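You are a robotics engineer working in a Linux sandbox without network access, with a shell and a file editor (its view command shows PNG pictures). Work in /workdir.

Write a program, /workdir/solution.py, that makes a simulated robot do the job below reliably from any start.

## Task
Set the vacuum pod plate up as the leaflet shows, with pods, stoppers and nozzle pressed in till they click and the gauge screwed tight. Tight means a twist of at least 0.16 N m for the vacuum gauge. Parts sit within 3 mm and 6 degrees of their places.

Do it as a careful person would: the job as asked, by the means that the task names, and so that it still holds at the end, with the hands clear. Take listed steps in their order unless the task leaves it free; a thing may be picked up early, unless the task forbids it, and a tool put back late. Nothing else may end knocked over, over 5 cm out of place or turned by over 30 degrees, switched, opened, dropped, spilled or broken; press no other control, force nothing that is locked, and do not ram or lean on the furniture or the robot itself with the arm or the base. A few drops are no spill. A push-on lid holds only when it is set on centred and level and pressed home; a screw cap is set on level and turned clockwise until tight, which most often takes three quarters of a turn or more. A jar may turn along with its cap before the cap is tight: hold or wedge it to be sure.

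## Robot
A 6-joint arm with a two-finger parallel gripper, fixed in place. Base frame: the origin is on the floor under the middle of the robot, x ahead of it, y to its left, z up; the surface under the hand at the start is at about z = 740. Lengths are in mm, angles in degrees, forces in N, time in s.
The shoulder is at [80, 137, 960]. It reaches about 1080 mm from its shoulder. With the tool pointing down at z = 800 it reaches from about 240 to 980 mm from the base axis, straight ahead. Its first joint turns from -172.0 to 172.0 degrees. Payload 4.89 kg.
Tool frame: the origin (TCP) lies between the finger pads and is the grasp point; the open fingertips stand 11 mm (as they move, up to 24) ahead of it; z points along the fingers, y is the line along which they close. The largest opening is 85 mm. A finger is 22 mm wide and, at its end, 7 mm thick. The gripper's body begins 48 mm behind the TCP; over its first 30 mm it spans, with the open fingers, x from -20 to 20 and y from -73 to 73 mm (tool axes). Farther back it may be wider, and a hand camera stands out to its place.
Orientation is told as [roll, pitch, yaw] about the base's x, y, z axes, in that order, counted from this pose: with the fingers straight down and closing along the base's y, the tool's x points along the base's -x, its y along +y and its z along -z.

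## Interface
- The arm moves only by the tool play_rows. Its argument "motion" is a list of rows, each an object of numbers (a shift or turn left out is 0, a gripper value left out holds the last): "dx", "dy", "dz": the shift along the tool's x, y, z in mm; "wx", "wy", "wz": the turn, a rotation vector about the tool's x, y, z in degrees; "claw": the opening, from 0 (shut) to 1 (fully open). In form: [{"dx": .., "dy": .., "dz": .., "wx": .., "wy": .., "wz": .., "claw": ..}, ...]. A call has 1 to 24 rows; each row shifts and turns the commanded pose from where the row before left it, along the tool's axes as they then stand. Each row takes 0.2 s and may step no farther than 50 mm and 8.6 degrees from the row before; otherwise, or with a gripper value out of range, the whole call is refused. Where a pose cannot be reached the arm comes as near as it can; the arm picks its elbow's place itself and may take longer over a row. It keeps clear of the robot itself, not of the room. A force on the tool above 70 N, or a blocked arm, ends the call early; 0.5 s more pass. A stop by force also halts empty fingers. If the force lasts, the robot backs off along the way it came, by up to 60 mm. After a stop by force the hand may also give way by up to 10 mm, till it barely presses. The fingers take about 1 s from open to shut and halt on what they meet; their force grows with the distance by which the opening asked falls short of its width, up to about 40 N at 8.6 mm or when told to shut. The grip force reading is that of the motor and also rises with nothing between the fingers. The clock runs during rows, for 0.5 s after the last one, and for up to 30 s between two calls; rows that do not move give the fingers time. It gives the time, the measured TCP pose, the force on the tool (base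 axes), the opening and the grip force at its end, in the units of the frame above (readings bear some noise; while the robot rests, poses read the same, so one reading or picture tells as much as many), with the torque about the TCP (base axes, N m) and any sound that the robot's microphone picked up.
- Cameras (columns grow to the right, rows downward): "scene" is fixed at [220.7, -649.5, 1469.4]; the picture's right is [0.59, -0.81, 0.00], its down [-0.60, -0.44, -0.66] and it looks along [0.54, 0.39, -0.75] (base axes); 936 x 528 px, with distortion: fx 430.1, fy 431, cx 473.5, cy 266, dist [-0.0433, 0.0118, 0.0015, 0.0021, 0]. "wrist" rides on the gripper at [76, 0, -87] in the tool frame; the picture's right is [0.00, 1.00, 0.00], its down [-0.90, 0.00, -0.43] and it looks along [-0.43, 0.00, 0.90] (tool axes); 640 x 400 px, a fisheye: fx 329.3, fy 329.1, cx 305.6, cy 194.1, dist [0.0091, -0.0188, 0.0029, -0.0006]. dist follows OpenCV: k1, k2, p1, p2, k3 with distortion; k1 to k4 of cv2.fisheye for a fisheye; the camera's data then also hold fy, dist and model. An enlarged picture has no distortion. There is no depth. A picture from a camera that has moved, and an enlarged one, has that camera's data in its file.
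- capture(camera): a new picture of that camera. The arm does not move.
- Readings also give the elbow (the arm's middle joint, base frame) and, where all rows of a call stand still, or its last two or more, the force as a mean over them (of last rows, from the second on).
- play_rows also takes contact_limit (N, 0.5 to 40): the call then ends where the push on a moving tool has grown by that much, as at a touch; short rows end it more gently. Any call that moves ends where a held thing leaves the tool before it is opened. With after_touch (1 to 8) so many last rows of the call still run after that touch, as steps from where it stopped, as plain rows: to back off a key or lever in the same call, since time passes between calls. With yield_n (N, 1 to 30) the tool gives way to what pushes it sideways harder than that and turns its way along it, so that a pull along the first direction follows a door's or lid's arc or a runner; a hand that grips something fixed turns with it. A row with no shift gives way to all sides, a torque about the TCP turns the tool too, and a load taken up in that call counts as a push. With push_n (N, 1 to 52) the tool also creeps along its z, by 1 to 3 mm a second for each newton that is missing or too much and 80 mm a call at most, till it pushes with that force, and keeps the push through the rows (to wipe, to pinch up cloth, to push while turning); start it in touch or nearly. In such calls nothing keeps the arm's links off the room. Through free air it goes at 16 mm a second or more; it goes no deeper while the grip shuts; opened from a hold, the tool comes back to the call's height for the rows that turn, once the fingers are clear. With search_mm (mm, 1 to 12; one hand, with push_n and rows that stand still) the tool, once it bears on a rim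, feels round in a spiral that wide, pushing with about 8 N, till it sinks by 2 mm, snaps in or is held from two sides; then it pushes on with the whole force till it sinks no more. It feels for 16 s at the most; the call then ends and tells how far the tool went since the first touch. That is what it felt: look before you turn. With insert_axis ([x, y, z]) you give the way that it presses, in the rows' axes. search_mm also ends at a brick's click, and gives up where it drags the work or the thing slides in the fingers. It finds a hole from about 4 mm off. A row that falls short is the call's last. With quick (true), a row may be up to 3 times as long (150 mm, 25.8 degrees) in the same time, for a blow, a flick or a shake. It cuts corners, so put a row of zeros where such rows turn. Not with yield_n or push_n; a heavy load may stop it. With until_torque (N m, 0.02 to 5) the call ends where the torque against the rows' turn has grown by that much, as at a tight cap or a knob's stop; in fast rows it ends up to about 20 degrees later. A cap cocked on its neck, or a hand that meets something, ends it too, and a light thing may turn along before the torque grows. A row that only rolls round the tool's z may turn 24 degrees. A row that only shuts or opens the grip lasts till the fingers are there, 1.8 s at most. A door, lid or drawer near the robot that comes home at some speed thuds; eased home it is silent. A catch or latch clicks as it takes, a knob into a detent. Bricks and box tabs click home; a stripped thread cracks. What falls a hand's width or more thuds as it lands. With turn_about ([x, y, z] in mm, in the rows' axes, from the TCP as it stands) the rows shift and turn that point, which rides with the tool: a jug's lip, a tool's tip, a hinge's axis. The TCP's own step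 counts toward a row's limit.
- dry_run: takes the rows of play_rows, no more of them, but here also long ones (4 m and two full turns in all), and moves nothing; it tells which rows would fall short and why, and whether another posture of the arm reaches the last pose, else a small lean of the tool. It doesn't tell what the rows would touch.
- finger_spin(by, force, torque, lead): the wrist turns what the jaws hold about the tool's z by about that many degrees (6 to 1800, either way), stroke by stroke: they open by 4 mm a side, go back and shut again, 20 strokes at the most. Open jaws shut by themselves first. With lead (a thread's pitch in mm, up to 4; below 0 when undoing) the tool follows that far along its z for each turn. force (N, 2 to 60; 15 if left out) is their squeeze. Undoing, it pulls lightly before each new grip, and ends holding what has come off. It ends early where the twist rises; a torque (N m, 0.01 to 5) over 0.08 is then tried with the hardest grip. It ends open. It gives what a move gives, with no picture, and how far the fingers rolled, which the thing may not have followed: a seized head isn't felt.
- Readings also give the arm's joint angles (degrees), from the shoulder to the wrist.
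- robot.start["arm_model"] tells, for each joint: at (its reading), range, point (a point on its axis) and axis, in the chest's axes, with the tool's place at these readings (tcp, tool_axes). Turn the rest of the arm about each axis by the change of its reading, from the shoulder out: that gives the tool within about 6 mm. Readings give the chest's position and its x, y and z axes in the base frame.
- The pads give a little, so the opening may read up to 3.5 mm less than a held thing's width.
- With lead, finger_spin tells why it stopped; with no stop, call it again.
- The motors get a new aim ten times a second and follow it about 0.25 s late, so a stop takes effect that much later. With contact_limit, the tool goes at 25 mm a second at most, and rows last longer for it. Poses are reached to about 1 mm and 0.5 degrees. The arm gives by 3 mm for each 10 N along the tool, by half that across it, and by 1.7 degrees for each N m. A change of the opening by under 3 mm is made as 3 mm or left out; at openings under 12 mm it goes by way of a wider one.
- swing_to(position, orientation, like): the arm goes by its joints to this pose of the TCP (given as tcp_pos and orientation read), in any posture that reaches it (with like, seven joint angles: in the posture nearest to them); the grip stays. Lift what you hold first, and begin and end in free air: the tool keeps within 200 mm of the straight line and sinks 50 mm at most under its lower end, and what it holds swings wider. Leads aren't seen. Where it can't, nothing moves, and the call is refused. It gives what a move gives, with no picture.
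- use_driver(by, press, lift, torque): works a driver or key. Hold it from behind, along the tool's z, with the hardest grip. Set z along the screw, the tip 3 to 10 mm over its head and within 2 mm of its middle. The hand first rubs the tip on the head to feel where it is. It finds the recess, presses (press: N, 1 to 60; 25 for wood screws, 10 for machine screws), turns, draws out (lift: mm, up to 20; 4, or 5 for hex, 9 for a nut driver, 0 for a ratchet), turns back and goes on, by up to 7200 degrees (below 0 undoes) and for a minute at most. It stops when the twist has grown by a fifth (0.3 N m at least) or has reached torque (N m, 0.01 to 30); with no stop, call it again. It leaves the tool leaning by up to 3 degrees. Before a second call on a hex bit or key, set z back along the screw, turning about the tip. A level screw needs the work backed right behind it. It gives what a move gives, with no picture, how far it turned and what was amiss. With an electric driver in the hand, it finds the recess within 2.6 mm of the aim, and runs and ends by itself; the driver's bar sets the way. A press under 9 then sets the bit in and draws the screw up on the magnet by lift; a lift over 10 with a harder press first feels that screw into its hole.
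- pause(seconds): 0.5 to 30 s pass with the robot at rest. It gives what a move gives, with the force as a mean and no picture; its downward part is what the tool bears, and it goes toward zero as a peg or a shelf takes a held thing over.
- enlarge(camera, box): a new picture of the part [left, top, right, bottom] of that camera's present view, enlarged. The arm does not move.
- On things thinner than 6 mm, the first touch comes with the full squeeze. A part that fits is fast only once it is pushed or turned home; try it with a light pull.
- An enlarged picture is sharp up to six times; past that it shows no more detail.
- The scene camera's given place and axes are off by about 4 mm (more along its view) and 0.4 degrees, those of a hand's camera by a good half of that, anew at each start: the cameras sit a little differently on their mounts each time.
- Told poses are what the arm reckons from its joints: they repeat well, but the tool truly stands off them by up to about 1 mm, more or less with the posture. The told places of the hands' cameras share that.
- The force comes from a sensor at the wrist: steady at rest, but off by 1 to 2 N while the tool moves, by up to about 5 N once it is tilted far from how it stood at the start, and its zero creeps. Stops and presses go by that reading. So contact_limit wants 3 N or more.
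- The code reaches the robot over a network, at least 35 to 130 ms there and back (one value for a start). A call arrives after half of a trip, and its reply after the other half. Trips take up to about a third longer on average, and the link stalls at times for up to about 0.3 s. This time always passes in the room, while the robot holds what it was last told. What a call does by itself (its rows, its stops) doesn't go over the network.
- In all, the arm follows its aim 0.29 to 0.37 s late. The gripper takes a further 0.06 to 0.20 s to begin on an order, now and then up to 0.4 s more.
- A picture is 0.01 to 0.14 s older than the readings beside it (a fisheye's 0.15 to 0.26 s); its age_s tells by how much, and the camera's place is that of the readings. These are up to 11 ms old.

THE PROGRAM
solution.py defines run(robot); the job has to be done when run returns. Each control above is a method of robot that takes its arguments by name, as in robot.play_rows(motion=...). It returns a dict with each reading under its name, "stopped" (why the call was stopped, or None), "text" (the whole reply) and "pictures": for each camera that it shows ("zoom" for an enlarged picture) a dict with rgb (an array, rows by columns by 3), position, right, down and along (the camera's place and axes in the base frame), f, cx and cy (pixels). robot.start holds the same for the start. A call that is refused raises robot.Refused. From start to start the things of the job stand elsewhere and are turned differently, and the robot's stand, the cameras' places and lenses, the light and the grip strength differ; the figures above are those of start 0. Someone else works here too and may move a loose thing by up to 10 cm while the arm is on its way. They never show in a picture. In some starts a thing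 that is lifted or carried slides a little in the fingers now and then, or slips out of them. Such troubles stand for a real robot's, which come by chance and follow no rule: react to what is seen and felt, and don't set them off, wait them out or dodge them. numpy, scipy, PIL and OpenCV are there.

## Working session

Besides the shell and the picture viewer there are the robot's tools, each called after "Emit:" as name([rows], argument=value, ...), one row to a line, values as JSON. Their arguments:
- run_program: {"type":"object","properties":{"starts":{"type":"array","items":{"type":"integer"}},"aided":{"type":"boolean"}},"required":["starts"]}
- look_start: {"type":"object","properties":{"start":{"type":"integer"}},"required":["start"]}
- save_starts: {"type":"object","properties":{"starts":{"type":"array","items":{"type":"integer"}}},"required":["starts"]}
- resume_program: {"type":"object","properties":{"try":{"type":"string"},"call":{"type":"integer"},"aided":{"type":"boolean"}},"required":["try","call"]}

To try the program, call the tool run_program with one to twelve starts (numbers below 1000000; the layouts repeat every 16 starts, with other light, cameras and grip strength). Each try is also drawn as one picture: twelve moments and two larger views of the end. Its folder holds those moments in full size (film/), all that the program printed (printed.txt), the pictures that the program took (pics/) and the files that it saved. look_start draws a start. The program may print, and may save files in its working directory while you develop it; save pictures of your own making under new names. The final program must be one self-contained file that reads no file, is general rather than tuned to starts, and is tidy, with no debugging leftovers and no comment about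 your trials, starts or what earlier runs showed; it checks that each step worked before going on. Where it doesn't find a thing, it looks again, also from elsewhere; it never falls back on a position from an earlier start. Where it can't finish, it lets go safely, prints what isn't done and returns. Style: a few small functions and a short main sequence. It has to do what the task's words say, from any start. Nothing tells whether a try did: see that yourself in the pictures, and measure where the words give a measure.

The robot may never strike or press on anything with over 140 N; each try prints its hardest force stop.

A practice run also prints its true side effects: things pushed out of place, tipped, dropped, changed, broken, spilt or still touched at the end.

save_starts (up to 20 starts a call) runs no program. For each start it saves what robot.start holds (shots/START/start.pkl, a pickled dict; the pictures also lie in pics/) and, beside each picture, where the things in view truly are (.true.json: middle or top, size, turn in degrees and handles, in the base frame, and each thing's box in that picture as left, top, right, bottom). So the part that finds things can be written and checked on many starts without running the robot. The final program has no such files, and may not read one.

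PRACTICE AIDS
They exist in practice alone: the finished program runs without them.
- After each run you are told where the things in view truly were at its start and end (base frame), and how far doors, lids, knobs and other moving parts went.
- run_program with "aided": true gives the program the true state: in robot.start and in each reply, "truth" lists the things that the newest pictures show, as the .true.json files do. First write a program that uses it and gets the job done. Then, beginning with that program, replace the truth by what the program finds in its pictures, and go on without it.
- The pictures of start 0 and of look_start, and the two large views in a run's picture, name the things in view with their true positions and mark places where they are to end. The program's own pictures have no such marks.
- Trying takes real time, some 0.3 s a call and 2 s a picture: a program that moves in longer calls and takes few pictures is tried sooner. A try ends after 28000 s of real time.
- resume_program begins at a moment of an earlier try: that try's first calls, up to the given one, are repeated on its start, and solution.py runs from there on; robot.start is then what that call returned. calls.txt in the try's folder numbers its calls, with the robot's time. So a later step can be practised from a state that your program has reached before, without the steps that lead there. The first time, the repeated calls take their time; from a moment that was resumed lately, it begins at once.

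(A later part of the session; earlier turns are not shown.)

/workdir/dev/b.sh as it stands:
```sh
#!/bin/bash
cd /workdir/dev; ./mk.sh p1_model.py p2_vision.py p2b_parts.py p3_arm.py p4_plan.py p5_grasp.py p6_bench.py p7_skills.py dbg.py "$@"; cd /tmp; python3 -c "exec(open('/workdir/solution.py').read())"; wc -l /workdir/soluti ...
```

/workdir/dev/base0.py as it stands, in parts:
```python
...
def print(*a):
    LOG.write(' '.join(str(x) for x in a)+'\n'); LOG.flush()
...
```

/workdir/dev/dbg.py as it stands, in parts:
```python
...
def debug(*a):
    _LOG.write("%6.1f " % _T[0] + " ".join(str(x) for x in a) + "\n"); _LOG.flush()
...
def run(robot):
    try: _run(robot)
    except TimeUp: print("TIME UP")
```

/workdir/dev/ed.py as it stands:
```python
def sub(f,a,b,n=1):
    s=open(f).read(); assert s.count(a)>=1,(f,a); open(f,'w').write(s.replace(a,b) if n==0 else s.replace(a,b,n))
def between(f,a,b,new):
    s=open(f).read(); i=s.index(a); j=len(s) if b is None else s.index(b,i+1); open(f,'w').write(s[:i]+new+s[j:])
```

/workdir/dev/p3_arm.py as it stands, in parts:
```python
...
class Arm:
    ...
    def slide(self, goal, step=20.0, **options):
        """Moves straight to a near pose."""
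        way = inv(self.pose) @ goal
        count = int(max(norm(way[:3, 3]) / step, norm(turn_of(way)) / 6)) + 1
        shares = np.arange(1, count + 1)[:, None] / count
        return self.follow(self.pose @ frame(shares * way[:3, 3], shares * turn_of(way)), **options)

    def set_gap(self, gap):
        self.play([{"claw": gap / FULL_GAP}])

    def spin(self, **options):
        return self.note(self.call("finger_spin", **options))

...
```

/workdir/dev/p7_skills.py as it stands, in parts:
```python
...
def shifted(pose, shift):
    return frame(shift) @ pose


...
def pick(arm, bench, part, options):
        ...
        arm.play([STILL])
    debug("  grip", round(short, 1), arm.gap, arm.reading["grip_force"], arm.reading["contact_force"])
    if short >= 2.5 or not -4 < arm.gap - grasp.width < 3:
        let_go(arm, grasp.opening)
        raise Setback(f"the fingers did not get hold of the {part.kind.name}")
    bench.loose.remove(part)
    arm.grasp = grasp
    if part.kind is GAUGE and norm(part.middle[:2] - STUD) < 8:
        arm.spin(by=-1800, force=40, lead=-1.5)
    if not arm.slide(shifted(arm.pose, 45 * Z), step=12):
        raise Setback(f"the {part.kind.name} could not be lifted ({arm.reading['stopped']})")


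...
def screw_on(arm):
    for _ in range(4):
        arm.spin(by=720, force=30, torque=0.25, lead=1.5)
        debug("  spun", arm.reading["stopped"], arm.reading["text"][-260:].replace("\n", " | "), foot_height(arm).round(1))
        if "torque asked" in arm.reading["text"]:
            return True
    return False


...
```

```bash
cd /workdir/dev; python3 - <<'E'
from ed import *
f='p7_skills.py'
sub(f,'''        arm.spin(by=-1800, force=40, lead=-1.5)
    if not arm.slide(shifted(arm.pose, 45 * Z), step=12):''','''        arm.spin(by=-1800, force=40, lead=-1.5)
        arm.set_gap(0)
    if not arm.slide(shifted(arm.pose, 45 * Z), step=12, contact_limit=20):''')
sub(f,'''arm.reading["stopped"], arm.reading["text"][-260:].replace("\\n", " | ")''','''arm.reading["stopped"], arm.reading.get("fingers rolled")''')
sub(f,'''if "torque asked" in arm.reading["text"]:''','''if "torque asked" in str(arm.reading["stopped"]):''')
sub('dbg.py','''    except TimeUp: print("TIME UP")''','''    except TimeUp: print("TIME UP")
    import resource; debug("RSS", resource.getrusage(resource.RUSAGE_SELF).ru_maxrss // 1024)''')
E
./b.sh; rm -rf ../runs/00[2-9]* ../runs/01[0-2]*
```

```text
1686 /workdir/solution.py
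```

Emit:
run_program(starts=[30,33,31,45,35,20,26,27,28])

```text
start 30: the program ran to its end; ended at 920 s after 483 calls; force stops 0; side effects: none; picture: runs/018_start30/film.png
truly, at the start (base frame, mm): seal ring middle [512.0, -507.0, 751.0], turned -173.0 degrees; seal ring middle [521.0, -400.0, 754.0], turned -56.0 degrees; seal ring middle [640.0, -350.0, 754.0], turned -90.0 degrees; seal ring middle [697.0, -489.0, 754.0], turned -25.0 degrees; stop pin middle [615.0, 250.0, 788.0], turned -90.0 degrees; stop pin middle [615.0, 190.0, 788.0], turned -90.0 degrees; stop pin middle [615.0, 130.0, 788.0], turned -90.0 degrees; vacuum pod middle [551.0, 231.0, 777.0], turned -13.0 degrees; vacuum pod middle [778.0, 389.0, 768.0], turned 80.0 degrees; vacuum pod middle [527.0, 141.0, 777.0], turned -143.0 degrees; vacuum pod middle [775.0, 150.0, 781.0], turned -90.0 degrees; port stopper middle [894.0, -352.0, 752.0], turned 96.0 degrees; port stopper middle [775.0, -410.0, 768.0], turned -90.0 degrees; hose nozzle middle [597.0, -489.0, 761.0], turned 90.0 degrees; vacuum gauge middle [710.0, -395.0, 765.0], turned -90.0 degrees; pod plate middle [670.0, -110.0, 770.0], turned -90.0 degrees
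truly, at the end (base frame, mm): seal ring middle [609.0, -96.0, 819.0], turned -132.0 degrees; seal ring middle [695.0, -95.0, 819.0], turned -53.0 degrees; seal ring middle [695.0, -16.0, 819.0], turned -81.0 degrees; seal ring middle [610.0, -15.0, 819.0], turned 25.0 degrees; stop pin middle [652.0, 33.0, 799.0], turned -58.0 degrees; stop pin middle [759.0, -96.0, 799.0], turned -120.0 degrees; stop pin middle [760.0, -16.0, 799.0], turned -166.0 degrees; vacuum pod middle [610.0, -15.0, 793.0], turned -23.0 degrees; vacuum pod middle [609.0, -95.0, 793.0], turned 10.0 degrees; vacuum pod middle [694.0, -96.0, 793.0], turned -169.0 degrees; vacuum pod middle [695.0, -16.0, 793.0], turned -100.0 degrees; port stopper middle [894.0, -352.0, 752.0], turned 96.0 degrees; port stopper middle [694.0, -176.0, 779.0], turned -78.0 degrees; hose nozzle middle [729.0, -239.0, 791.0], turned -130.0 degrees; vacuum gauge middle [606.0, -238.0, 798.0], turned -75.0 degrees; pod plate middle [669.0, -111.0, 770.0], turned -90.0 degrees
not done: stopper at (65, -60)

start 33: the program ran to its end; ended at 856 s after 445 calls; force stops 0; side effects: none; picture: runs/018_start33/film.png
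truly, at the start (base frame, mm): seal ring middle [494.0, -286.0, 754.0], turned -141.0 degrees; seal ring middle [505.0, -385.0, 754.0], turned -90.0 degrees; seal ring middle [590.0, -300.0, 754.0], turned -90.0 degrees; seal ring middle [658.0, -455.0, 754.0], turned -33.0 degrees; stop pin middle [565.0, 300.0, 788.0], turned -90.0 degrees; stop pin middle [565.0, 240.0, 788.0], turned -90.0 degrees; stop pin middle [565.0, 180.0, 788.0], turned -90.0 degrees; vacuum pod middle [508.0, 170.0, 777.0], turned -159.0 degrees; vacuum pod middle [725.0, 290.0, 781.0], turned -90.0 degrees; vacuum pod middle [493.0, 271.0, 777.0], turned -157.0 degrees; vacuum pod middle [725.0, 200.0, 781.0], turned -90.0 degrees; port stopper middle [564.0, -423.0, 764.0], turned 111.0 degrees; port stopper middle [649.0, -285.0, 764.0], turned -85.0 degrees; hose nozzle middle [766.0, -565.0, 752.0], turned -80.0 degrees; vacuum gauge middle [469.0, -453.0, 765.0], turned 7.0 degrees; pod plate middle [620.0, -60.0, 770.0], turned -90.0 degrees
truly, at the end (base frame, mm): seal ring middle [645.0, -45.0, 819.0], turned -113.0 degrees; seal ring middle [560.0, 35.0, 819.0], turned -78.0 degrees; seal ring middle [645.0, 36.0, 819.0], turned -54.0 degrees; seal ring middle [560.0, -45.0, 819.0], turned -4.0 degrees; stop pin middle [602.0, 83.0, 799.0], turned -161.0 degrees; stop pin middle [710.0, -45.0, 799.0], turned -96.0 degrees; stop pin middle [710.0, 35.0, 799.0], turned -65.0 degrees; vacuum pod middle [645.0, -45.0, 793.0], turned -180.0 degrees; vacuum pod middle [560.0, -45.0, 793.0], turned -110.0 degrees; vacuum pod middle [560.0, 35.0, 793.0], turned -178.0 degrees; vacuum pod middle [645.0, 35.0, 793.0], turned -105.0 degrees; port stopper middle [560.0, -125.0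, 779.0], turned 131.0 degrees; port stopper middle [645.0, -125.0, 779.0], turned -70.0 degrees; hose nozzle middle [680.0, -188.0, 791.0], turned -7.0 degrees; vacuum gauge middle [558.0, -188.0, 798.0], turned 33.0 degrees; pod plate middle [620.0, -60.0, 770.0], turned -90.0 degrees

start 31: the program ran to its end; ended at 914 s after 483 calls; force stops 0; side effects: none; picture: runs/018_start31/film.png
truly, at the start (base frame, mm): seal ring middle [541.0, -359.0, 754.0], turned 52.0 degrees; seal ring middle [550.0, -460.0, 754.0], turned 86.0 degrees; seal ring middle [640.0, -350.0, 754.0], turned -90.0 degrees; seal ring middle [619.0, -503.0, 754.0], turned -172.0 degrees; stop pin middle [615.0, 250.0, 788.0], turned -90.0 degrees; stop pin middle [615.0, 190.0, 788.0], turned -90.0 degrees; stop pin middle [615.0, 130.0, 788.0], turned -90.0 degrees; vacuum pod middle [690.0, 240.0, 781.0], turned -90.0 degrees; vacuum pod middle [789.0, 381.0, 768.0], turned -106.0 degrees; vacuum pod middle [690.0, 150.0, 781.0], turned -90.0 degrees; vacuum pod middle [555.0, 128.0, 777.0], turned 15.0 degrees; port stopper middle [522.0, -212.0, 764.0], turned 69.0 degrees; port stopper middle [693.0, -380.0, 764.0], turned 172.0 degrees; hose nozzle middle [920.0, -396.0, 752.0], turned 1.0 degrees; vacuum gauge middle [711.0, -499.0, 765.0], turned -76.0 degrees; pod plate middle [670.0, -110.0, 770.0], turned -90.0 degrees
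truly, at the end (base frame, mm): seal ring middle [695.0, -95.0, 819.0], turned 79.0 degrees; seal ring middle [610.0, -15.0, 819.0], turned 132.0 degrees; seal ring middle [695.0, -14.0, 819.0], turned -56.0 degrees; seal ring middle [610.0, -95.0, 819.0], turned -147.0 degrees; stop pin middle [652.0, 33.0, 799.0], turned -156.0 degrees; stop pin middle [761.0, -95.0, 799.0], turned -90.0 degrees; stop pin middle [760.0, -15.0, 799.0], turned -66.0 degrees; vacuum pod middle [610.0, -15.0, 793.0], turned -90.0 degrees; vacuum pod middle [610.0, -95.0, 793.0], turned 178.0 degrees; vacuum pod middle [695.0, -15.0, 793.0], turned -110.0 degrees; vacuum pod middle [695.0, -95.0, 793.0], turned -5.0 degrees; port stopper middle [695.0, -175.0, 779.0], turned 80.0 degrees; port stopper middle [610.0, -175.0, 779.0], turned -176.0 degrees; hose nozzle middle [731.0, -238.0, 791.0], turned -6.0 degrees; vacuum gauge middle [608.0, -238.0, 798.0], turned -60.0 degrees; pod plate middle [670.0, -110.0, 770.0], turned -90.0 degrees

start 45: the program ran to its end; ended at 1026 s after 547 calls; force stops 0; side effects: none; picture: runs/018_start45/film.png
truly, at the start (base frame, mm): seal ring middle [506.0, -263.0, 752.0], turned 104.0 degrees; seal ring middle [563.0, -543.0, 754.0], turned -119.0 degrees; seal ring middle [640.0, -400.0, 754.0], turned -90.0 degrees; seal ring middle [547.0, -381.0, 754.0], turned 94.0 degrees; stop pin middle [615.0, 200.0, 788.0], turned -90.0 degrees; stop pin middle [615.0, 140.0, 788.0], turned -90.0 degrees; stop pin middle [615.0, 80.0, 788.0], turned -90.0 degrees; vacuum pod middle [487.0, 149.0, 764.0], turned 125.0 degrees; vacuum pod middle [775.0, 190.0, 781.0], turned -90.0 degrees; vacuum pod middle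 [690.0, 100.0, 781.0], turned -90.0 degrees; vacuum pod middle [848.0, 102.0, 764.0], turned -74.0 degrees; port stopper middle [725.0, -518.0, 761.0], turned 88.0 degrees; port stopper middle [660.0, -554.0, 764.0], turned -42.0 degrees; hose nozzle middle [909.0, -466.0, 752.0], turned -6.0 degrees; vacuum gauge middle [715.0, -415.0, 765.0], turned 77.0 degrees
truly, at the end (base frame, mm): seal ring middle [695.0, -65.0, 819.0], turned 155.0 degrees; seal ring middle [610.0, -145.0, 819.0], turned -90.0 degrees; seal ring middle [695.0, -145.0, 819.0], turned -74.0 degrees; seal ring middle [610.0, -65.0, 819.0], turned 126.0 degrees; stop pin middle [652.0, -16.0, 799.0], turned -110.0 degrees; stop pin middle [760.0, -144.0, 799.0], turned -120.0 degrees; stop pin middle [760.0, -65.0, 799.0], turned -121.0 degrees; vacuum pod middle [610.0, -65.0, 793.0], turned 83.0 degrees; vacuum pod middle [695.0, -145.0, 793.0], turned -110.0 degrees; vacuum pod middle [695.0, -65.0, 793.0], turned -110.0 degrees; vacuum pod middle [610.0, -145.0, 793.0], turned -68.0 degrees; port stopper middle [610.0, -225.0, 779.0], turned 117.0 degrees; port stopper middle [695.0, -225.0, 779.0], turned -16.0 degrees; hose nozzle middle [730.0, -288.0, 791.0], turned -13.0 degrees; vacuum gauge middle [608.0, -288.0, 798.0], turned 93.0 degrees; pod plate middle [670.0, -160.0, 770.0], turned -90.0 degrees

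start 35: the program ran to its end; ended at 1041 s after 561 calls; force stops 0; side effects: none; picture: runs/018_start35/film.png
truly, at the start (base frame, mm): seal ring middle [559.0, -365.0, 752.0], turned 105.0 degrees; seal ring middle [558.0, -469.0, 752.0], turned -13.0 degrees; seal ring middle [667.0, -399.0, 754.0], turned 89.0 degrees; seal ring middle [637.0, -566.0, 752.0], turned 57.0 degrees; stop pin middle [665.0, 200.0, 788.0], turned -90.0 degrees; stop pin middle [665.0, 140.0, 788.0], turned -90.0 degrees; stop pin middle [665.0, 80.0, 788.0], turned -90.0 degrees; vacuum pod middle [837.0, 272.0, 764.0], turned 2.0 degrees; vacuum pod middle [556.0, 114.0, 768.0], turned 59.0 degrees; vacuum pod middle [590.0, 235.0, 777.0], turned -23.0 degrees; vacuum pod middle [825.0, 100.0, 781.0], turned -90.0 degrees; port stopper middle [825.0, -400.0, 768.0], turned -90.0 degrees; port stopper middle [620.0, -497.0, 764.0], turned 146.0 degrees; hose nozzle middle [784.0, -424.0, 761.0], turned -89.0 degrees; vacuum gauge middle [698.0, -485.0, 765.0], turned -26.0 degrees; pod plate middle [720.0, -160.0, 770.0], turned -90.0 degrees
truly, at the end (base frame, mm): seal ring middle [745.0, -145.0, 819.0], turned 136.0 degrees; seal ring middle [660.0, -65.0, 819.0], turned 36.0 degrees; seal ring middle [745.0, -64.0, 819.0], turned 113.0 degrees; seal ring middle [660.0, -145.0, 819.0], turned 102.0 degrees; stop pin middle [702.0, -17.0, 799.0], turned -146.0 degrees; stop pin middle [810.0, -144.0, 799.0], turned -111.0 degrees; stop pin middle [810.0, -64.0, 799.0], turned -77.0 degrees; vacuum pod middle [660.0, -144.0, 793.0], turned 0.0 degrees; vacuum pod middle [745.0, -145.0, 793.0], turned 40.0 degrees; vacuum pod middle [660.0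, -64.0, 793.0], turned -56.0 degrees; vacuum pod middle [745.0, -65.0, 793.0], turned -110.0 degrees; port stopper middle [745.0, -225.0, 779.0], turned -84.0 degrees; port stopper middle [660.0, -224.0, 779.0], turned 165.0 degrees; hose nozzle middle [780.0, -288.0, 791.0], turned 154.0 degrees; vacuum gauge middle [658.0, -287.0, 798.0], turned 11.0 degrees; pod plate middle [720.0, -159.0, 770.0], turned -90.0 degrees

start 20: the program ran to its end; ended at 1030 s after 527 calls; force stops 0; side effects: none; picture: runs/018_start20/film.png
truly, at the start (base frame, mm): seal ring middle [505.0, -300.0, 754.0], turned -90.0 degrees; seal ring middle [505.0, -385.0, 754.0], turned -90.0 degrees; seal ring middle [603.0, -298.0, 754.0], turned 134.0 degrees; seal ring middle [550.0, -466.0, 752.0], turned -106.0 degrees; stop pin middle [565.0, 300.0, 788.0], turned -90.0 degrees; stop pin middle [565.0, 240.0, 788.0], turned -90.0 degrees; stop pin middle [565.0, 180.0, 788.0], turned -90.0 degrees; vacuum pod middle [640.0, 290.0, 781.0], turned -90.0 degrees; vacuum pod middle [485.0, 302.0, 777.0], turned 82.0 degrees; vacuum pod middle [640.0, 200.0, 781.0], turned -90.0 degrees; vacuum pod middle [798.0, 252.0, 764.0], turned -75.0 degrees; port stopper middle [845.0, -394.0, 753.0], turned 92.0 degrees; port stopper middle [752.0, -252.0, 764.0], turned 85.0 degrees; hose nozzle middle [683.0, -328.0, 761.0], turned -98.0 degrees; vacuum gauge middle [666.0, -406.0, 765.0], turned -148.0 degrees; cracked rubber mount middle [408.0, -705.0, 768.0], turned -90.0 degrees
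truly, at the end (base frame, mm): seal ring middle [644.0, -45.0, 819.0], turned -48.0 degrees; seal ring middle [559.0, 35.0, 819.0], turned -75.0 degrees; seal ring middle [645.0, 36.0, 819.0], turned 163.0 degrees; seal ring middle [560.0, -44.0, 819.0], turned -66.0 degrees; stop pin middle [602.0, 83.0, 799.0], turned -160.0 degrees; stop pin middle [710.0, -45.0, 799.0], turned -99.0 degrees; stop pin middle [710.0, 35.0, 799.0], turned -80.0 degrees; vacuum pod middle [645.0, -45.0, 793.0], turned -123.0 degrees; vacuum pod middle [560.0, 35.0, 793.0], turned 62.0 degrees; vacuum pod middle [645.0, 35.0, 793.0], turned -110.0 degrees; vacuum pod middle [560.0, -45.0, 793.0], turned -96.0 degrees; port stopper middle [560.0, -125.0, 779.0], turned -156.0 degrees; port stopper middle [645.0, -125.0, 779.0], turned 91.0 degrees; hose nozzle middle [680.0, -188.0, 791.0], turned 103.0 degrees; vacuum gauge middle [558.0, -188.0, 798.0], turned -127.0 degrees; pod plate middle [620.0, -60.0, 770.0], turned -90.0 degrees

start 26: the program ran to its end; ended at 989 s after 516 calls; force stops 0; side effects: none; picture: runs/018_start26/film.png
truly, at the start (base frame, mm): seal ring middle [705.0, -464.0, 753.0], turned 123.0 degrees; seal ring middle [573.0, -449.0, 753.0], turned -139.0 degrees; seal ring middle [559.0, -172.0, 752.0], turned 55.0 degrees; seal ring middle [633.0, -268.0, 754.0], turned 92.0 degrees; stop pin middle [665.0, 300.0, 788.0], turned -90.0 degrees; stop pin middle [665.0, 240.0, 788.0], turned -90.0 degrees; stop pin middle [665.0, 180.0, 788.0], turned -90.0 degrees; vacuum pod middle [740.0, 290.0, 781.0], turned -90.0 degrees; vacuum pod middle [898.0, 335.0, 764.0], turned -91.0 degrees; vacuum pod middle [577.0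, 291.0, 777.0], turned -63.0 degrees; vacuum pod middle [825.0, 200.0, 781.0], turned -90.0 degrees; port stopper middle [662.0, -328.0, 764.0], turned 80.0 degrees; port stopper middle [889.0, -369.0, 753.0], turned 119.0 degrees; hose nozzle middle [925.0, -449.0, 752.0], turned 150.0 degrees; vacuum gauge middle [759.0, -297.0, 765.0], turned -67.0 degrees; cracked rubber mount middle [508.0, -705.0, 768.0], turned -90.0 degrees
truly, at the end (base frame, mm): seal ring middle [660.0, -44.0, 819.0], turned 161.0 degrees; seal ring middle [660.0, 35.0, 819.0], turned -79.0 degrees; seal ring middle [745.0, -45.0, 819.0], turned 75.0 degrees; seal ring middle [745.0, 36.0, 819.0], turned 120.0 degrees; stop pin middle [702.0, 83.0, 799.0], turned -176.0 degrees; stop pin middle [810.0, -44.0, 799.0], turned -90.0 degrees; stop pin middle [810.0, 35.0, 799.0], turned -64.0 degrees; vacuum pod middle [745.0, -45.0, 793.0], turned -113.0 degrees; vacuum pod middle [660.0, -45.0, 793.0], turned -128.0 degrees; vacuum pod middle [660.0, 35.0, 793.0], turned -110.0 degrees; vacuum pod middle [745.0, 35.0, 793.0], turned -100.0 degrees; port stopper middle [745.0, -125.0, 779.0], turned 100.0 degrees; port stopper middle [660.0, -125.0, 779.0], turned -3.0 degrees; hose nozzle middle [780.0, -188.0, 791.0], turned -154.0 degrees; vacuum gauge middle [658.0, -188.0, 798.0], turned -12.0 degrees; pod plate middle [720.0, -60.0, 770.0], turned -90.0 degrees

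start 27: the program ran to its end; ended at 1286 s after 657 calls; force stops 0; side effects: none; picture: runs/018_start27/film.png
truly, at the start (base frame, mm): seal ring middle [462.0, -184.0, 753.0], turned 157.0 degrees; seal ring middle [476.0, -308.0, 754.0], turned -95.0 degrees; seal ring middle [590.0, -250.0, 754.0], turned -90.0 degrees; seal ring middle [567.0, -374.0, 754.0], turned 163.0 degrees; stop pin middle [565.0, 350.0, 788.0], turned -90.0 degrees; stop pin middle [565.0, 290.0, 788.0], turned -90.0 degrees; stop pin middle [565.0, 230.0, 788.0], turned -90.0 degrees; vacuum pod middle [629.0, 482.0, 768.0], turned -59.0 degrees; vacuum pod middle [797.0, 251.0, 764.0], turned -89.0 degrees; vacuum pod middle [479.0, 376.0, 777.0], turned 65.0 degrees; vacuum pod middle [472.0, 274.0, 777.0], turned -102.0 degrees; port stopper middle [683.0, -239.0, 764.0], turned -117.0 degrees; port stopper middle [711.0, -442.0, 752.0], turned 180.0 degrees; hose nozzle middle [685.0, -361.0, 761.0], turned -89.0 degrees; vacuum gauge middle [483.0, -405.0, 765.0], turned 4.0 degrees
truly, at the end (base frame, mm): seal ring middle [645.0, 5.0, 819.0], turned -166.0 degrees; seal ring middle [560.0, 85.0, 819.0], turned -82.0 degrees; seal ring middle [645.0, 85.0, 819.0], turned -56.0 degrees; seal ring middle [560.0, 5.0, 819.0], turned -166.0 degrees; stop pin middle [603.0, 132.0, 799.0], turned -121.0 degrees; stop pin middle [710.0, 4.0, 799.0], turned -120.0 degrees; stop pin middle [710.0, 84.0, 799.0], turned -119.0 degrees; vacuum pod middle [560.0, 5.0, 793.0], turned 99.0 degrees; vacuum pod middle [560.0, 85.0, 793.0], turned -111.0 degrees; vacuum pod middle [645.0, 5.0, 793.0], turned 26.0 degrees; vacuum pod middle [645.0, 85.0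, 793.0], turned 110.0 degrees; port stopper middle [645.0, -75.0, 779.0], turned -106.0 degrees; port stopper middle [560.0, -75.0, 779.0], turned 104.0 degrees; hose nozzle middle [680.0, -139.0, 791.0], turned 126.0 degrees; vacuum gauge middle [558.0, -138.0, 798.0], turned 74.0 degrees; pod plate middle [620.0, -10.0, 770.0], turned -90.0 degrees

start 28: the program ran to its end; ended at 1174 s after 583 calls; force stops 0; side effects: none; picture: runs/018_start28/film.png
truly, at the start (base frame, mm): seal ring middle [500.0, -185.0, 754.0], turned 12.0 degrees; seal ring middle [489.0, -346.0, 754.0], turned -105.0 degrees; seal ring middle [590.0, -200.0, 754.0], turned -90.0 degrees; seal ring middle [590.0, -285.0, 754.0], turned -90.0 degrees; stop pin middle [565.0, 400.0, 788.0], turned -90.0 degrees; stop pin middle [565.0, 340.0, 788.0], turned -90.0 degrees; stop pin middle [565.0, 280.0, 788.0], turned -90.0 degrees; vacuum pod middle [479.0, 333.0, 777.0], turned 180.0 degrees; vacuum pod middle [791.0, 463.0, 764.0], turned 85.0 degrees; vacuum pod middle [663.0, 583.0, 764.0], turned 29.0 degrees; vacuum pod middle [798.0, 311.0, 764.0], turned -75.0 degrees; port stopper middle [774.0, -254.0, 755.0], turned -124.0 degrees; port stopper middle [493.0, -274.0, 764.0], turned 39.0 degrees; hose nozzle middle [668.0, -207.0, 761.0], turned -135.0 degrees; vacuum gauge middle [658.0, -325.0, 765.0], turned 89.0 degrees
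truly, at the end (base frame, mm): seal ring middle [645.0, 55.0, 819.0], turned 42.0 degrees; seal ring middle [560.0, 55.0, 819.0], turned -67.0 degrees; seal ring middle [645.0, 136.0, 819.0], turned -54.0 degrees; seal ring middle [560.0, 135.0, 819.0], turned -48.0 degrees; stop pin middle [602.0, 183.0, 799.0], turned -160.0 degrees; stop pin middle [710.0, 55.0, 799.0], turned -86.0 degrees; stop pin middle [710.0, 135.0, 799.0], turned -94.0 degrees; vacuum pod middle [645.0, 55.0, 793.0], turned -70.0 degrees; vacuum pod middle [560.0, 135.0, 793.0], turned 5.0 degrees; vacuum pod middle [560.0, 55.0, 793.0], turned 97.0 degrees; vacuum pod middle [645.0, 135.0, 793.0], turned -77.0 degrees; port stopper middle [645.0, -25.0, 779.0], turned -110.0 degrees; port stopper middle [560.0, -25.0, 779.0], turned 71.0 degrees; hose nozzle middle [681.0, -88.0, 791.0], turned 132.0 degrees; vacuum gauge middle [558.0, -88.0, 798.0], turned 92.0 degrees; pod plate middle [620.0, 40.0, 770.0], turned -90.0 degrees
```

```bash
cd /workdir; ls; ls runs; ls dev; wc -l solution.py dev/p*.py; tail -60 runs/018_start30/log.txt | cut -c1-260
```

```text
dev
pics
runs
shots
solution.py
start0
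013_start10
013_start11
013_start12
013_start13
013_start4
013_start5
013_start6
013_start8
014_start6
015_start14
015_start15
015_start16
015_start17
015_start18
015_start19
015_start21
015_start22
015_start24
015_start25
015_start29
015_start7
016_start22
017_start7
018_start20
018_start26
018_start27
018_start28
018_start30
018_start31
018_start33
018_start35
018_start45
at.py
b.sh
ba.py
bak1
base0.py
cal0.npy
dbg.py
e1.py
e2.py
e3.py
e4.py
e5.py
e6.py
ed.py
lib.py
mk.sh
mont.py
off.py
p1_model.py
p2_vision.py
p2b_parts.py
p3_arm.py
p4_plan.py
p5_grasp.py
p6_bench.py
p7_skills.py
r.py
rect.py
rv.py
t1.py
t10.py
t11.py
t12.py
t13.py
t14.py
t15.py
t16.py
t17.py
t18.py
t19.py
t2.py
t20.py
t21.py
t3.py
t4.py
t5.py
t6.py
t7.py
t8.py
t9.py
truth.py
x_ring.py
  1686 solution.py
   310 dev/p1_model.py
   155 dev/p2_vision.py
   245 dev/p2b_parts.py
    95 dev/p3_arm.py
   160 dev/p4_plan.py
   148 dev/p5_grasp.py
   132 dev/p6_bench.py
   376 dev/p7_skills.py
  3307 total
 732.7   checked ring 0.78 [-0.16 -0.73 -0.49] 0.6
 732.7 STEP pin (-95, 90) 0
 732.7   call 364
 734.9 observed pin(-300,-55,11 t0 a0 m0.82 v2) pin(-361,-55,11 t1 a0 m0.83 v2) pin(-240,-55,11 t1 a-0 m0.86 v2)
 742.4 observed pin(-301,-55,11 t1 a0 m0.87 v2) pin(-241,-55,10 t1 a-0 m0.78 v2)
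 749.2 pick pin(-241,-55,10 t1 a-0 m0.77 v2) slant 0 16 cost 2.9 tool [-0.01  0.   -1.  ] y [-0.09  1.    0.  ]
 750.0   check 0.95 [ 0.77 -0.07 -1.07] 1.0 1.0
 755.1   grip -0.2 16.0 31.6 [0.2, -0.5, -0.4]
 760.6   holes [ 0.32 -0.75  0.  ] [ 0.4 -0.8]w1.00 [ 0.4 -1.1]w0.37 [-0.3 -0.1]w0.11
 760.6   in hand 0.78 1 edge 0.95 0.95 [ 0.29 -0.23 -0.81] [ 0.42 -1.31  0.  ] gap 16.0
 766.0   lowered -14.0 [ 0.23 -0.62  0.02] [0.4, 0.0, -0.4] stopped in row 8: the force on the tool 
 772.4   checked pin 0.86 [ 0.34 -0.1  -1.13] 0.3
 772.4 STEP pin (-15, 90) 0
 772.4   call 387
 774.9 observed pin(-301,-55,11 t0 a-0 m0.91 v2) pin(-361,-55,12 t1 a-0 m0.87 v2)
 781.9 observed pin(-361,-54,10 t0 a-0 m0.89 v2) pin(-301,-55,10 t0 a-0 m0.87 v2)
 786.5 pick pin(-301,-55,10 t0 a-0 m0.87 v2) slant 0 16 cost 2.8 tool [-0.  0. -1.] y [ 0.77  0.64 -0.  ]
 787.4   check 0.93 [ 0.67 -0.61 -1.11] 0.3 1.0
 792.7   grip -0.1 16.0 31.7 [-0.1, -0.3, -0.4]
 798.4   holes [-0.23 -0.15  0.  ] [-0.5 -0.8]w0.04 [-0.2 -0.1]w1.00
 798.4   in hand 0.75 1 edge 0.87 0.87 [ 0.1  -0.35  0.15] [-0.2  -0.13 -0.  ] gap 16.0
 802.9   lowered -0.3 [ 0.2   0.1  13.75] [0.5, 0.2, -0.5] stopped in row 5: the force on the tool 
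 808.2   felt -15.5 [  0.6  -1.1 -15.3] stopped in row 3: it sank and bears again, or is held from two sides; the commanded pose is now the measured one 
 814.9   checked pin 0.83 [ 0.68 -0.25 -1.25] 0.2
 814.9 STEP pin (-143, -18) 0
 814.9   call 411
 817.8 observed pin(-361,-55,10 t0 a-0 m0.88 v2)
 821.0 observed pin(-361,-54,11 t0 a-0 m0.75 v2)
 824.5 pick pin(-361,-54,11 t0 a-0 m0.75 v2) slant 0 16 cost 2.7 tool [-0.  0. -1.] y [0.53 0.85 0.  ]
 825.3   check 0.93 [ 0.95 -0.31 -1.32] 0.7 1.0
 830.4   grip -0.5 16.0 32.2 [0.7, 0.2, -1.4]
 835.1   holes [-0.34  0.69  0.  ] [-0.4  0.8]w1.00
 835.1   in hand 0.78 1 edge 0.92 0.92 [ 0.19 -0.26 -0.49] [ 0.02 -0.56  0.  ] gap 16.0
 840.9   lowered -14.4 [-0.33 -0.14 -0.41] [-0.1, -0.3, -0.6] stopped in row 9: the force on the tool 
 847.7   checked pin 0.89 [-0.41  0.34 -0.63] 0.5
 847.7 STEP nozzle (128, 60) 0
 847.7   call 434
 851.1 observed nozzle(378,-78,-18 t91 a-180 m0.79 v2)
 854.4 observed nozzle(379,-78,-18 t91 a180 m0.83 v2)
 858.2 pick nozzle(379,-78,-17 t91 a180 m0.83 v2) slant 50 24 cost 14.0 tool [ 0.66 -0.   -0.75] y [0. 1. 0.]
 859.1   check 0.77 [ 0.14 -0.27  0.24] 0.4 1.0
 864.2   grip -0.0 23.6 32.2 [1.2, 0.1, -0.6]
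 866.6   in hand 0.78 1 edge 0.91 0.91 [ 1.19 -0.25  2.36] [-0.14  5.11 -0.17] gap 23.6
 871.1   in hand 0.84 1 edge 0.9 0.9 [-0.15  0.01  0.25] [-0.01 -0.01 -0.01] gap 23.6
 874.3   set down [ 200.42 -230.02  -11.66] 0 dz -1.8 stopped in row 6: the force on the tool  [-0.4, 1.2, -0.1]
 878.6 observed nozzle(201,-228,-16 t6 a-0 m0.78 v2)
 881.5 observed nozzle(205,-232,-11 t1 a0 m0.70 v2)
 883.9 pick nozzle(204,-232,-11 t0 a-0 m0.77 v2) slant 0 24 cost 4.7 tool [-0.  0. -1.] y [0.34 0.94 0.  ]
 884.7   check 0.78 [ 0.4  -0.13 -0.26] 0.1 1.0
 890.0   grip -0.3 23.6 31.8 [-0.4, -0.7, -0.7]
 895.7   holes [ 0.66 -1.26  0.  ] [ 0.7 -1.4]w1.00
 895.7   in hand 0.85 1 edge 0.91 0.91 [-0.18 -0.05  0.21] [ 0.11 -0.04  0.  ] gap 23.6
 900.6   lowered -7.0 [ 0.07 -0.51  7.05] [0.2, -0.2, -5.9] stopped in row 7: the force on the tool 
 902.4   push 2.4 [-5.1, 0.6, 10.5] 
 904.3   push 3.1 [-3.8, 2.0, 14.2] 
 906.1   push 4.0 [-6.1, 1.2, 18.4] 
 908.0   push 7.9 [-6.6, 3.1, 16.8] snap
 916.2   checked nozzle 0.74 [-0.03  0.16  0.08] 0.7
 918.3 final [0.83, 0.84, 0.78, 0.81, 0.92, 0.91, 0.86]
 919.8 RSS 287
```

```bash
cd /workdir/dev; cat p1_model.py
```

```text
"""Sets up the vacuum pod plate in the leaflet's order, guided by the hand camera.

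Once the plate is found, all places are in its frame: the origin is in the middle of its top,
x runs along it towards the gauge stud, y towards the leaflet, z up. Units: mm, degrees, N.
"""
import itertools
from contextlib import suppress
from dataclasses import dataclass
from functools import cached_property, lru_cache

import cv2
import numpy as np
from numpy.linalg import inv, norm
from scipy.optimize import least_squares
from scipy.spatial.transform import Rotation

# ---------------------------------------------------------------- the parts and the bench

BLUE, RED, GOLD, DARK, WHITE, PLAIN, MIRROR = range(1, 8)


@dataclass(frozen=True)
class Kind:
    """A turned part. Its z axis runs from the end that goes in first to its top."""
    name: str
    count: int
    colour: int
    shape: tuple       # slices: (z from, z to, radius from, radius to, material)
    tilts: tuple       # the tilts at which it comes to rest
    grips: tuple       # (z, width) where the pads can take it
    bore: float = 0.0

    @property
    def length(self):
        return self.shape[-1][1]

    @property
    def radius(self):
        return max(self.rims)[0]

    @property
    def materials(self):
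        return {piece[4] for piece in self.shape} - {PLAIN, MIRROR}

    @cached_property
    def rims(self):
        ends = {(r, z) for z0, z1, r0, r1, _ in self.shape for r, z in ((r0, z0), (r1, z1))}
        return sorted(ends | {(self.bore, z) for _, z in ends if self.bore})


STEM = 14


def stem(tip, side):
    return (0, 1.5, 6.25, 7.7, tip), (1.5, 5, 7.7, 7.7, side), (5, 7.5, 7.7, 7.7, PLAIN), (7.5, STEM, 7.7, 7.7, side)


GAUGE = Kind("gauge", 1, DARK,
             ((0, 11, 12.9, 12.9, GOLD), (11, 14, 20, 23.4, DARK), (14, 31.2, 23.4, 23.4, DARK),
              (31.2, 31.9, 23.4, 22.6, DARK), (31.9, 32, 21.05, 21.05, WHITE)),
             (0, 53, 91, 180), ((22, 47),))
STOPPER = Kind("stopper", 2, RED,
               stem(RED, RED) + ((STEM, 17, 12.4, 12.4, RED), (17, 19, 12.4, 10, RED),
                                 (19, 29.1, 9.95, 9.95, RED), (29.1, 30, 9.95, 9.1, RED)),
               (0, 70, 103, 180), ((25, 20), (15.7, 25)))
POD = Kind("pod", 4, BLUE,
           stem(PLAIN, MIRROR) + ((STEM, 38, 22, 22, BLUE), (38, 42, 22, 26, BLUE), (42, 49.3, 26, 26, BLUE),
                                  (49.3, 50, 26, 25.3, BLUE), (50, 55.5, 16.3, 16.3, MIRROR), (55.5, 57, 16.3, 14.8, PLAIN)),
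           (0, 82, 180), ((45.7, 52), (24, 44)))
RING = Kind("ring", 4, DARK, ((0, 10, 26, 26, DARK),), (0, 20, 45), ((7, 12),), bore=16.6)
PIN = Kind("pin", 3, GOLD,
           ((0, 1, 4, 5, PLAIN), (1, STEM, 5, 5, MIRROR), (STEM, 72, 8, 8, GOLD), (72, 73, 8, 7, GOLD)),
           (0, 90, 180), ((58, 16), (42, 16), (23, 16)))
NOZZLE = Kind("nozzle", 1, GOLD,
              stem(GOLD, GOLD) + ((STEM, 28, 11.9, 11.9, GOLD), (28, 29.5, 11.9, 10.4, GOLD), (29.5, 30.5, 6.2, 6.2, GOLD))
              + tuple((z, z + 5.875, 7.65, 6.15, GOLD) for z in (30.5, 36.375, 42.25, 48.125))
              + ((54, 54.01, 4.3, 4.3, PLAIN),),
              (0, 91, 180), ((22, 24),))
KINDS = (GAUGE, STOPPER, POD, RING, PIN, NOZZLE)

STUD = (128, -62)
STOPPER_PORTS = ((65, 25), (65, -60))
POD_PORTS = ((-95, 25), (-15, 25), (-95, -60), (-15, -60))
PIN_HOLES = ((-95, 90), (-15, 90), (-143, -18))
NOZZLE_PORT = (128, 60)
HOLES = np.array([(*xy, 0) for xy in STOPPER_PORTS + POD_PORTS + (NOZZLE_PORT,) + PIN_HOLES], float)
HOLE_RADII = (8.0,) * 7 + (5.2,) * 3

TABLE_TOP, BOARD_TOP = -37, -28
ROUGH_TABLE_HEIGHT = 740
SUPPORTS = np.array([[(-620, -430, -200), (1500, 400, TABLE_TOP)],    # table
                     [(-400, -155, -40), (400, 145, BOARD_TOP)],      # board
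                     [(-390, -80, -40), (-220, 140, -10)],            # pod rack
                     [(215, 79, -40), (390, 129, -10)],               # small rack
                     [(-160, -110, -40), (160, 110, 0)]], float)      # plate
ROOM = np.array([[(116, -74, 0), (140, -50, 15)],                     # stud
                 [(-900, -2000, -800), (-605, 600, 1500)],            # side wall
                 [(-900, 372, -800), (1500, 600, 1500)],              # back wall
                 [(-540, 75, 600), (700, 400, 900)],                  # shelf
                 [(-540, 200, 440), (700, 400, 600)],                 # its brackets
                 [(605, -430, -40), (1500, 150, 90)],                 # things on the next bench
                 [(605, 90, -40), (1500, 400, 290)]], float)          # leaflets on it
LEAFLET_FOOT, LEAFLET_LEAN = (0, 159, TABLE_TOP), 28.6
LEAFLET = np.array([(-212, 0, 0), (212, 150, 308)], float)

# ---------------------------------------------------------------- geometry

X, Y, Z = np.eye(3)


def frame(shift=(0, 0, 0), turn=(0, 0, 0)):
    """4 x 4 poses from shifts and rotation vectors."""
    shift, turn = np.broadcast_arrays(np.asarray(shift, float), np.asarray(turn, float))
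    pose = np.tile(np.eye(4), shift.shape[:-1] + (1, 1))
    turns = Rotation.from_rotvec(turn.reshape(-1, 3).copy(), degrees=True)
    pose[..., :3, :3] = turns.as_matrix().reshape(shift.shape + (3,))
    pose[..., :3, 3] = shift
    return pose


def turned(axis, angles):
    return frame(turn=np.multiply.outer(angles, axis))


def from_axes(x, y, z, origin):
    pose = frame(origin)
    pose[..., :3, :3] = np.stack([x, y, z], -1)
    return pose


def turn_of(pose):
    return Rotation.from_matrix(pose[:3, :3]).as_rotvec(degrees=True)


def carry(pose, points):
    return np.atleast_2d(points) @ np.swapaxes(pose[..., :3, :3], -1, -2) + pose[..., None, :3, 3]


def unit(vectors):
    return vectors / np.maximum(norm(vectors, axis=-1, keepdims=True), 1e-9)


def angle(a, b):
    return np.degrees(np.arccos(np.clip(np.sum(unit(a) * unit(b), -1), -1, 1)))


@lru_cache(None)
def circle(radius, z=0.0, count=48):
    around = np.linspace(0, 2 * np.pi, count, endpoint=False)
    return np.c_[radius * np.cos(around), radius * np.sin(around), np.full(count, z)]


def grid(*axes):
    return np.array(list(itertools.product(*axes)), float)


DOWN = turned(Y, 180)
LEAFLET_POSE = frame(LEAFLET_FOOT, -LEAFLET_LEAN * X)


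@dataclass(eq=False)
class Part:
    kind: Kind
    pose: np.ndarray
    match: float = 1.0
    views: tuple = ()      # the pictures that the pose rests on

    @property
    def axis(self):
        return unit(self.pose[:3, 2])

    @property
    def middle(self):
        return self.pose[:3, 3] + self.axis * self.kind.length / 2

    @property
    def tilt(self):
        return angle(self.axis, Z)

    @property
    def skin(self):
        return carry(self.pose, skin(self.kind))

    def distance(self, points):
        """How far the points lie outside the part."""
        offset = points - self.pose[:3, 3]
        along = offset @ self.axis
        out = np.sqrt(np.maximum(np.sum(offset ** 2, -1) - along ** 2, 0))
        inside = np.maximum(self.kind.bore - out, 0)
        gaps = [np.hypot(np.maximum(out - np.interp(along, (z0, z1), (r0, r1)), inside),
                         np.maximum(np.maximum(z0 - along, along - z1), 0))
                for z0, z1, r0, r1, _ in self.kind.shape]
        return np.min(gaps, 0)


def posed(middle, axis, kind):
    """The pose of a part with that middle and axis; its y axis is level."""
    level = unit(np.cross(Z, axis)) if abs(axis[2]) < 0.99999 else Y
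    level = unit(level - axis * (level @ axis))
    return from_axes(np.cross(level, axis), level, axis, middle - axis * kind.length / 2)


@lru_cache(None)
def skin(kind):
    """Points on the part's rims."""
    return np.vstack([circle(r, z, 16) for r, z in kind.rims])


def support_height(point):
    over = np.all((SUPPORTS[:, 0, :2] <= point[:2]) & (point[:2] <= SUPPORTS[:, 1, :2]), 1)
    return SUPPORTS[over, 1, 2].max(initial=TABLE_TOP)


# ---------------------------------------------------------------- the robot's shape

def fingertip(gap):
    """How far the fingertips stand ahead of the TCP at this opening."""
    return np.sqrt(57.15 ** 2 - (gap / 2 - 4.9) ** 2) - 32.0


def mirrored(spheres):
    return np.vstack([spheres, spheres * (1, -1, 1, 1)])


def pad_spheres(gap):
    rim = np.vstack([grid((-11, 11), np.arange(-37, -2, 4.25)), grid(np.linspace(-8.5, 8.5, 5), (0,)),
                     grid((-3.7, 3.7), (-7, -15, -23, -31))])
    return mirrored(np.array([(x, gap / 2 + y, fingertip(gap) + z, 0) for x, z in rim for y in (0, 7)]))


def linkage_spheres(gap):
    """One finger's back, outer link and inner link."""
    y, z = gap / 2, fingertip(gap)
    back = grid((-4, 4), (y + 9,), z - np.arange(10, 40, 7), (5,))
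    outer = np.linspace((y + 21, z - 47), (55 + gap / 12, -66 - gap / 5), 5)
    inner = np.linspace((y + 9, z - 45), (13, -75), 5)
    return np.vstack([back, [(x, *yz, 11) for yz in outer for x in (-7, 7)],
                      [(x, *yz, 9) for yz in inner for x in (-12, 12)]])


PALM = np.vstack([grid((-17, 17), (-16, 0, 16), (-52,), (5,)), grid((0,), (-16, 0, 16), (-70, -86), (24,))])
BODY = np.vstack([PALM,
                  np.c_[circle(28, -108, 10), np.full(10, 14)],              # the housing's rim
                  grid((0,), (0,), np.arange(-130, -280, -24), (46,)),       # housing and last joint
                  [(82, 0, -96, 26), (58, 0, -110, 14)],                     # camera and its strut
                  grid((-43,), (-8, 8), (-90, -108), (19,))])                # box opposite it


@lru_cache(None)
def hand_spheres(gap):
    return np.vstack([pad_spheres(gap), mirrored(linkage_spheres(gap)), BODY])


def hand_pieces(gap):
    """The convex pieces of the hand that its camera sees."""
    pads, links = pad_spheres(gap), linkage_spheres(gap)
    finger = [np.vstack([pads[pads[:, 1] > 0], links[:10]]), links[10:20], links[20:]]
    return finger + [piece * (1, -1, 1, 1) for piece in finger] + [PALM]


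def wrist_of(shoulder, position, z):
    """The wrist's middle and the arm's directions (ahead, sideways, last link) for a tool axis."""
    wrist = position - 242 * z
    span = wrist - shoulder
    heading = (np.arctan2(span[..., 1], span[..., 0])
               - np.arcsin(np.minimum(134 / norm(span[..., :2], axis=-1), 1)))
    ahead = np.stack([np.cos(heading), np.sin(heading), 0 * heading], -1)
    side = np.cross(Z, ahead)
    return wrist, ahead, side, unit(np.cross(z, side))


def posture(shoulder, tools):
    """For each tool pose: is it in easy reach, the last joint's angle, and the links as spheres."""
    x, z = tools[:, :3, 0], tools[:, :3, 2]
    wrist, ahead, side, link = wrist_of(shoulder, tools[:, :3, 3], z)
    knuckle = wrist - 100 * link
    out, up = np.sum((knuckle - shoulder) * ahead, 1), knuckle[:, 2] - shoulder[2]
    bend = np.arccos(np.clip((out ** 2 + up ** 2 - 425 ** 2 - 392 ** 2) / (2 * 425 * 392), -1, 1))
    lean = np.arctan2(out, up) - np.arctan2(392 * np.sin(bend), 425 + 392 * np.cos(bend))
    elbow = shoulder + 425 * (np.sin(lean)[:, None] * ahead + np.cos(lean)[:, None] * Z)
    roll = np.degrees(np.arctan2(np.sum(np.cross(x, link) * z, 1), -np.sum(x * link, 1)))
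    easy = ((bend > np.radians(14)) & (bend < np.radians(150)) & (out > 110) & (abs(roll) < 168)
            & (abs(np.sum(z * side, 1)) < 0.9) & (z[:, 2] < -0.4))
    centres = np.concatenate([np.linspace(elbow, knuckle - 127 * side, 9), [elbow + 137 * side],
                              np.linspace(knuckle - 150 * side, knuckle, 5),
                              np.linspace(knuckle - 25 * link, wrist, 4)]).swapaxes(0, 1)
    return easy, roll, centres, np.r_[np.linspace(75, 55, 9), 75, np.full(9, 52)]


def rolled(shoulder, positions, z, rolls):
    """Tool poses from their positions, z axes and the last joint's angles."""
    link = wrist_of(shoulder, positions, z)[3]
    return from_axes(-link, np.cross(link, z), z, positions) @ turned(Z, rolls)


def block_distance(points, block):
    return norm(np.maximum(np.maximum(block[0] - points, points - block[1]), 0), axis=-1)


def clearance(centres, radii, parts, blocks=np.vstack([SUPPORTS, ROOM]), horizon=30.0):
    """For each set of spheres, how near it comes to the bench, the room and the parts."""
    low, high = (centres - radii[:, None]).min((0, 1)) - horizon, (centres + radii[:, None]).max((0, 1)) + horizon
    gap = block_distance(carry(inv(LEAFLET_POSE), centres), LEAFLET)
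    for block in blocks:
        if np.all(block[0] < high) and np.all(block[1] > low):
            gap = np.minimum(gap, block_distance(centres, block))
    for part in parts:
        near = norm(centres - part.middle, axis=-1) - radii < horizon + 45
        gap[near] = np.minimum(gap[near], part.distance(centres[near]) - 1.0)
    return np.minimum((gap - radii).min(1), horizon)
```

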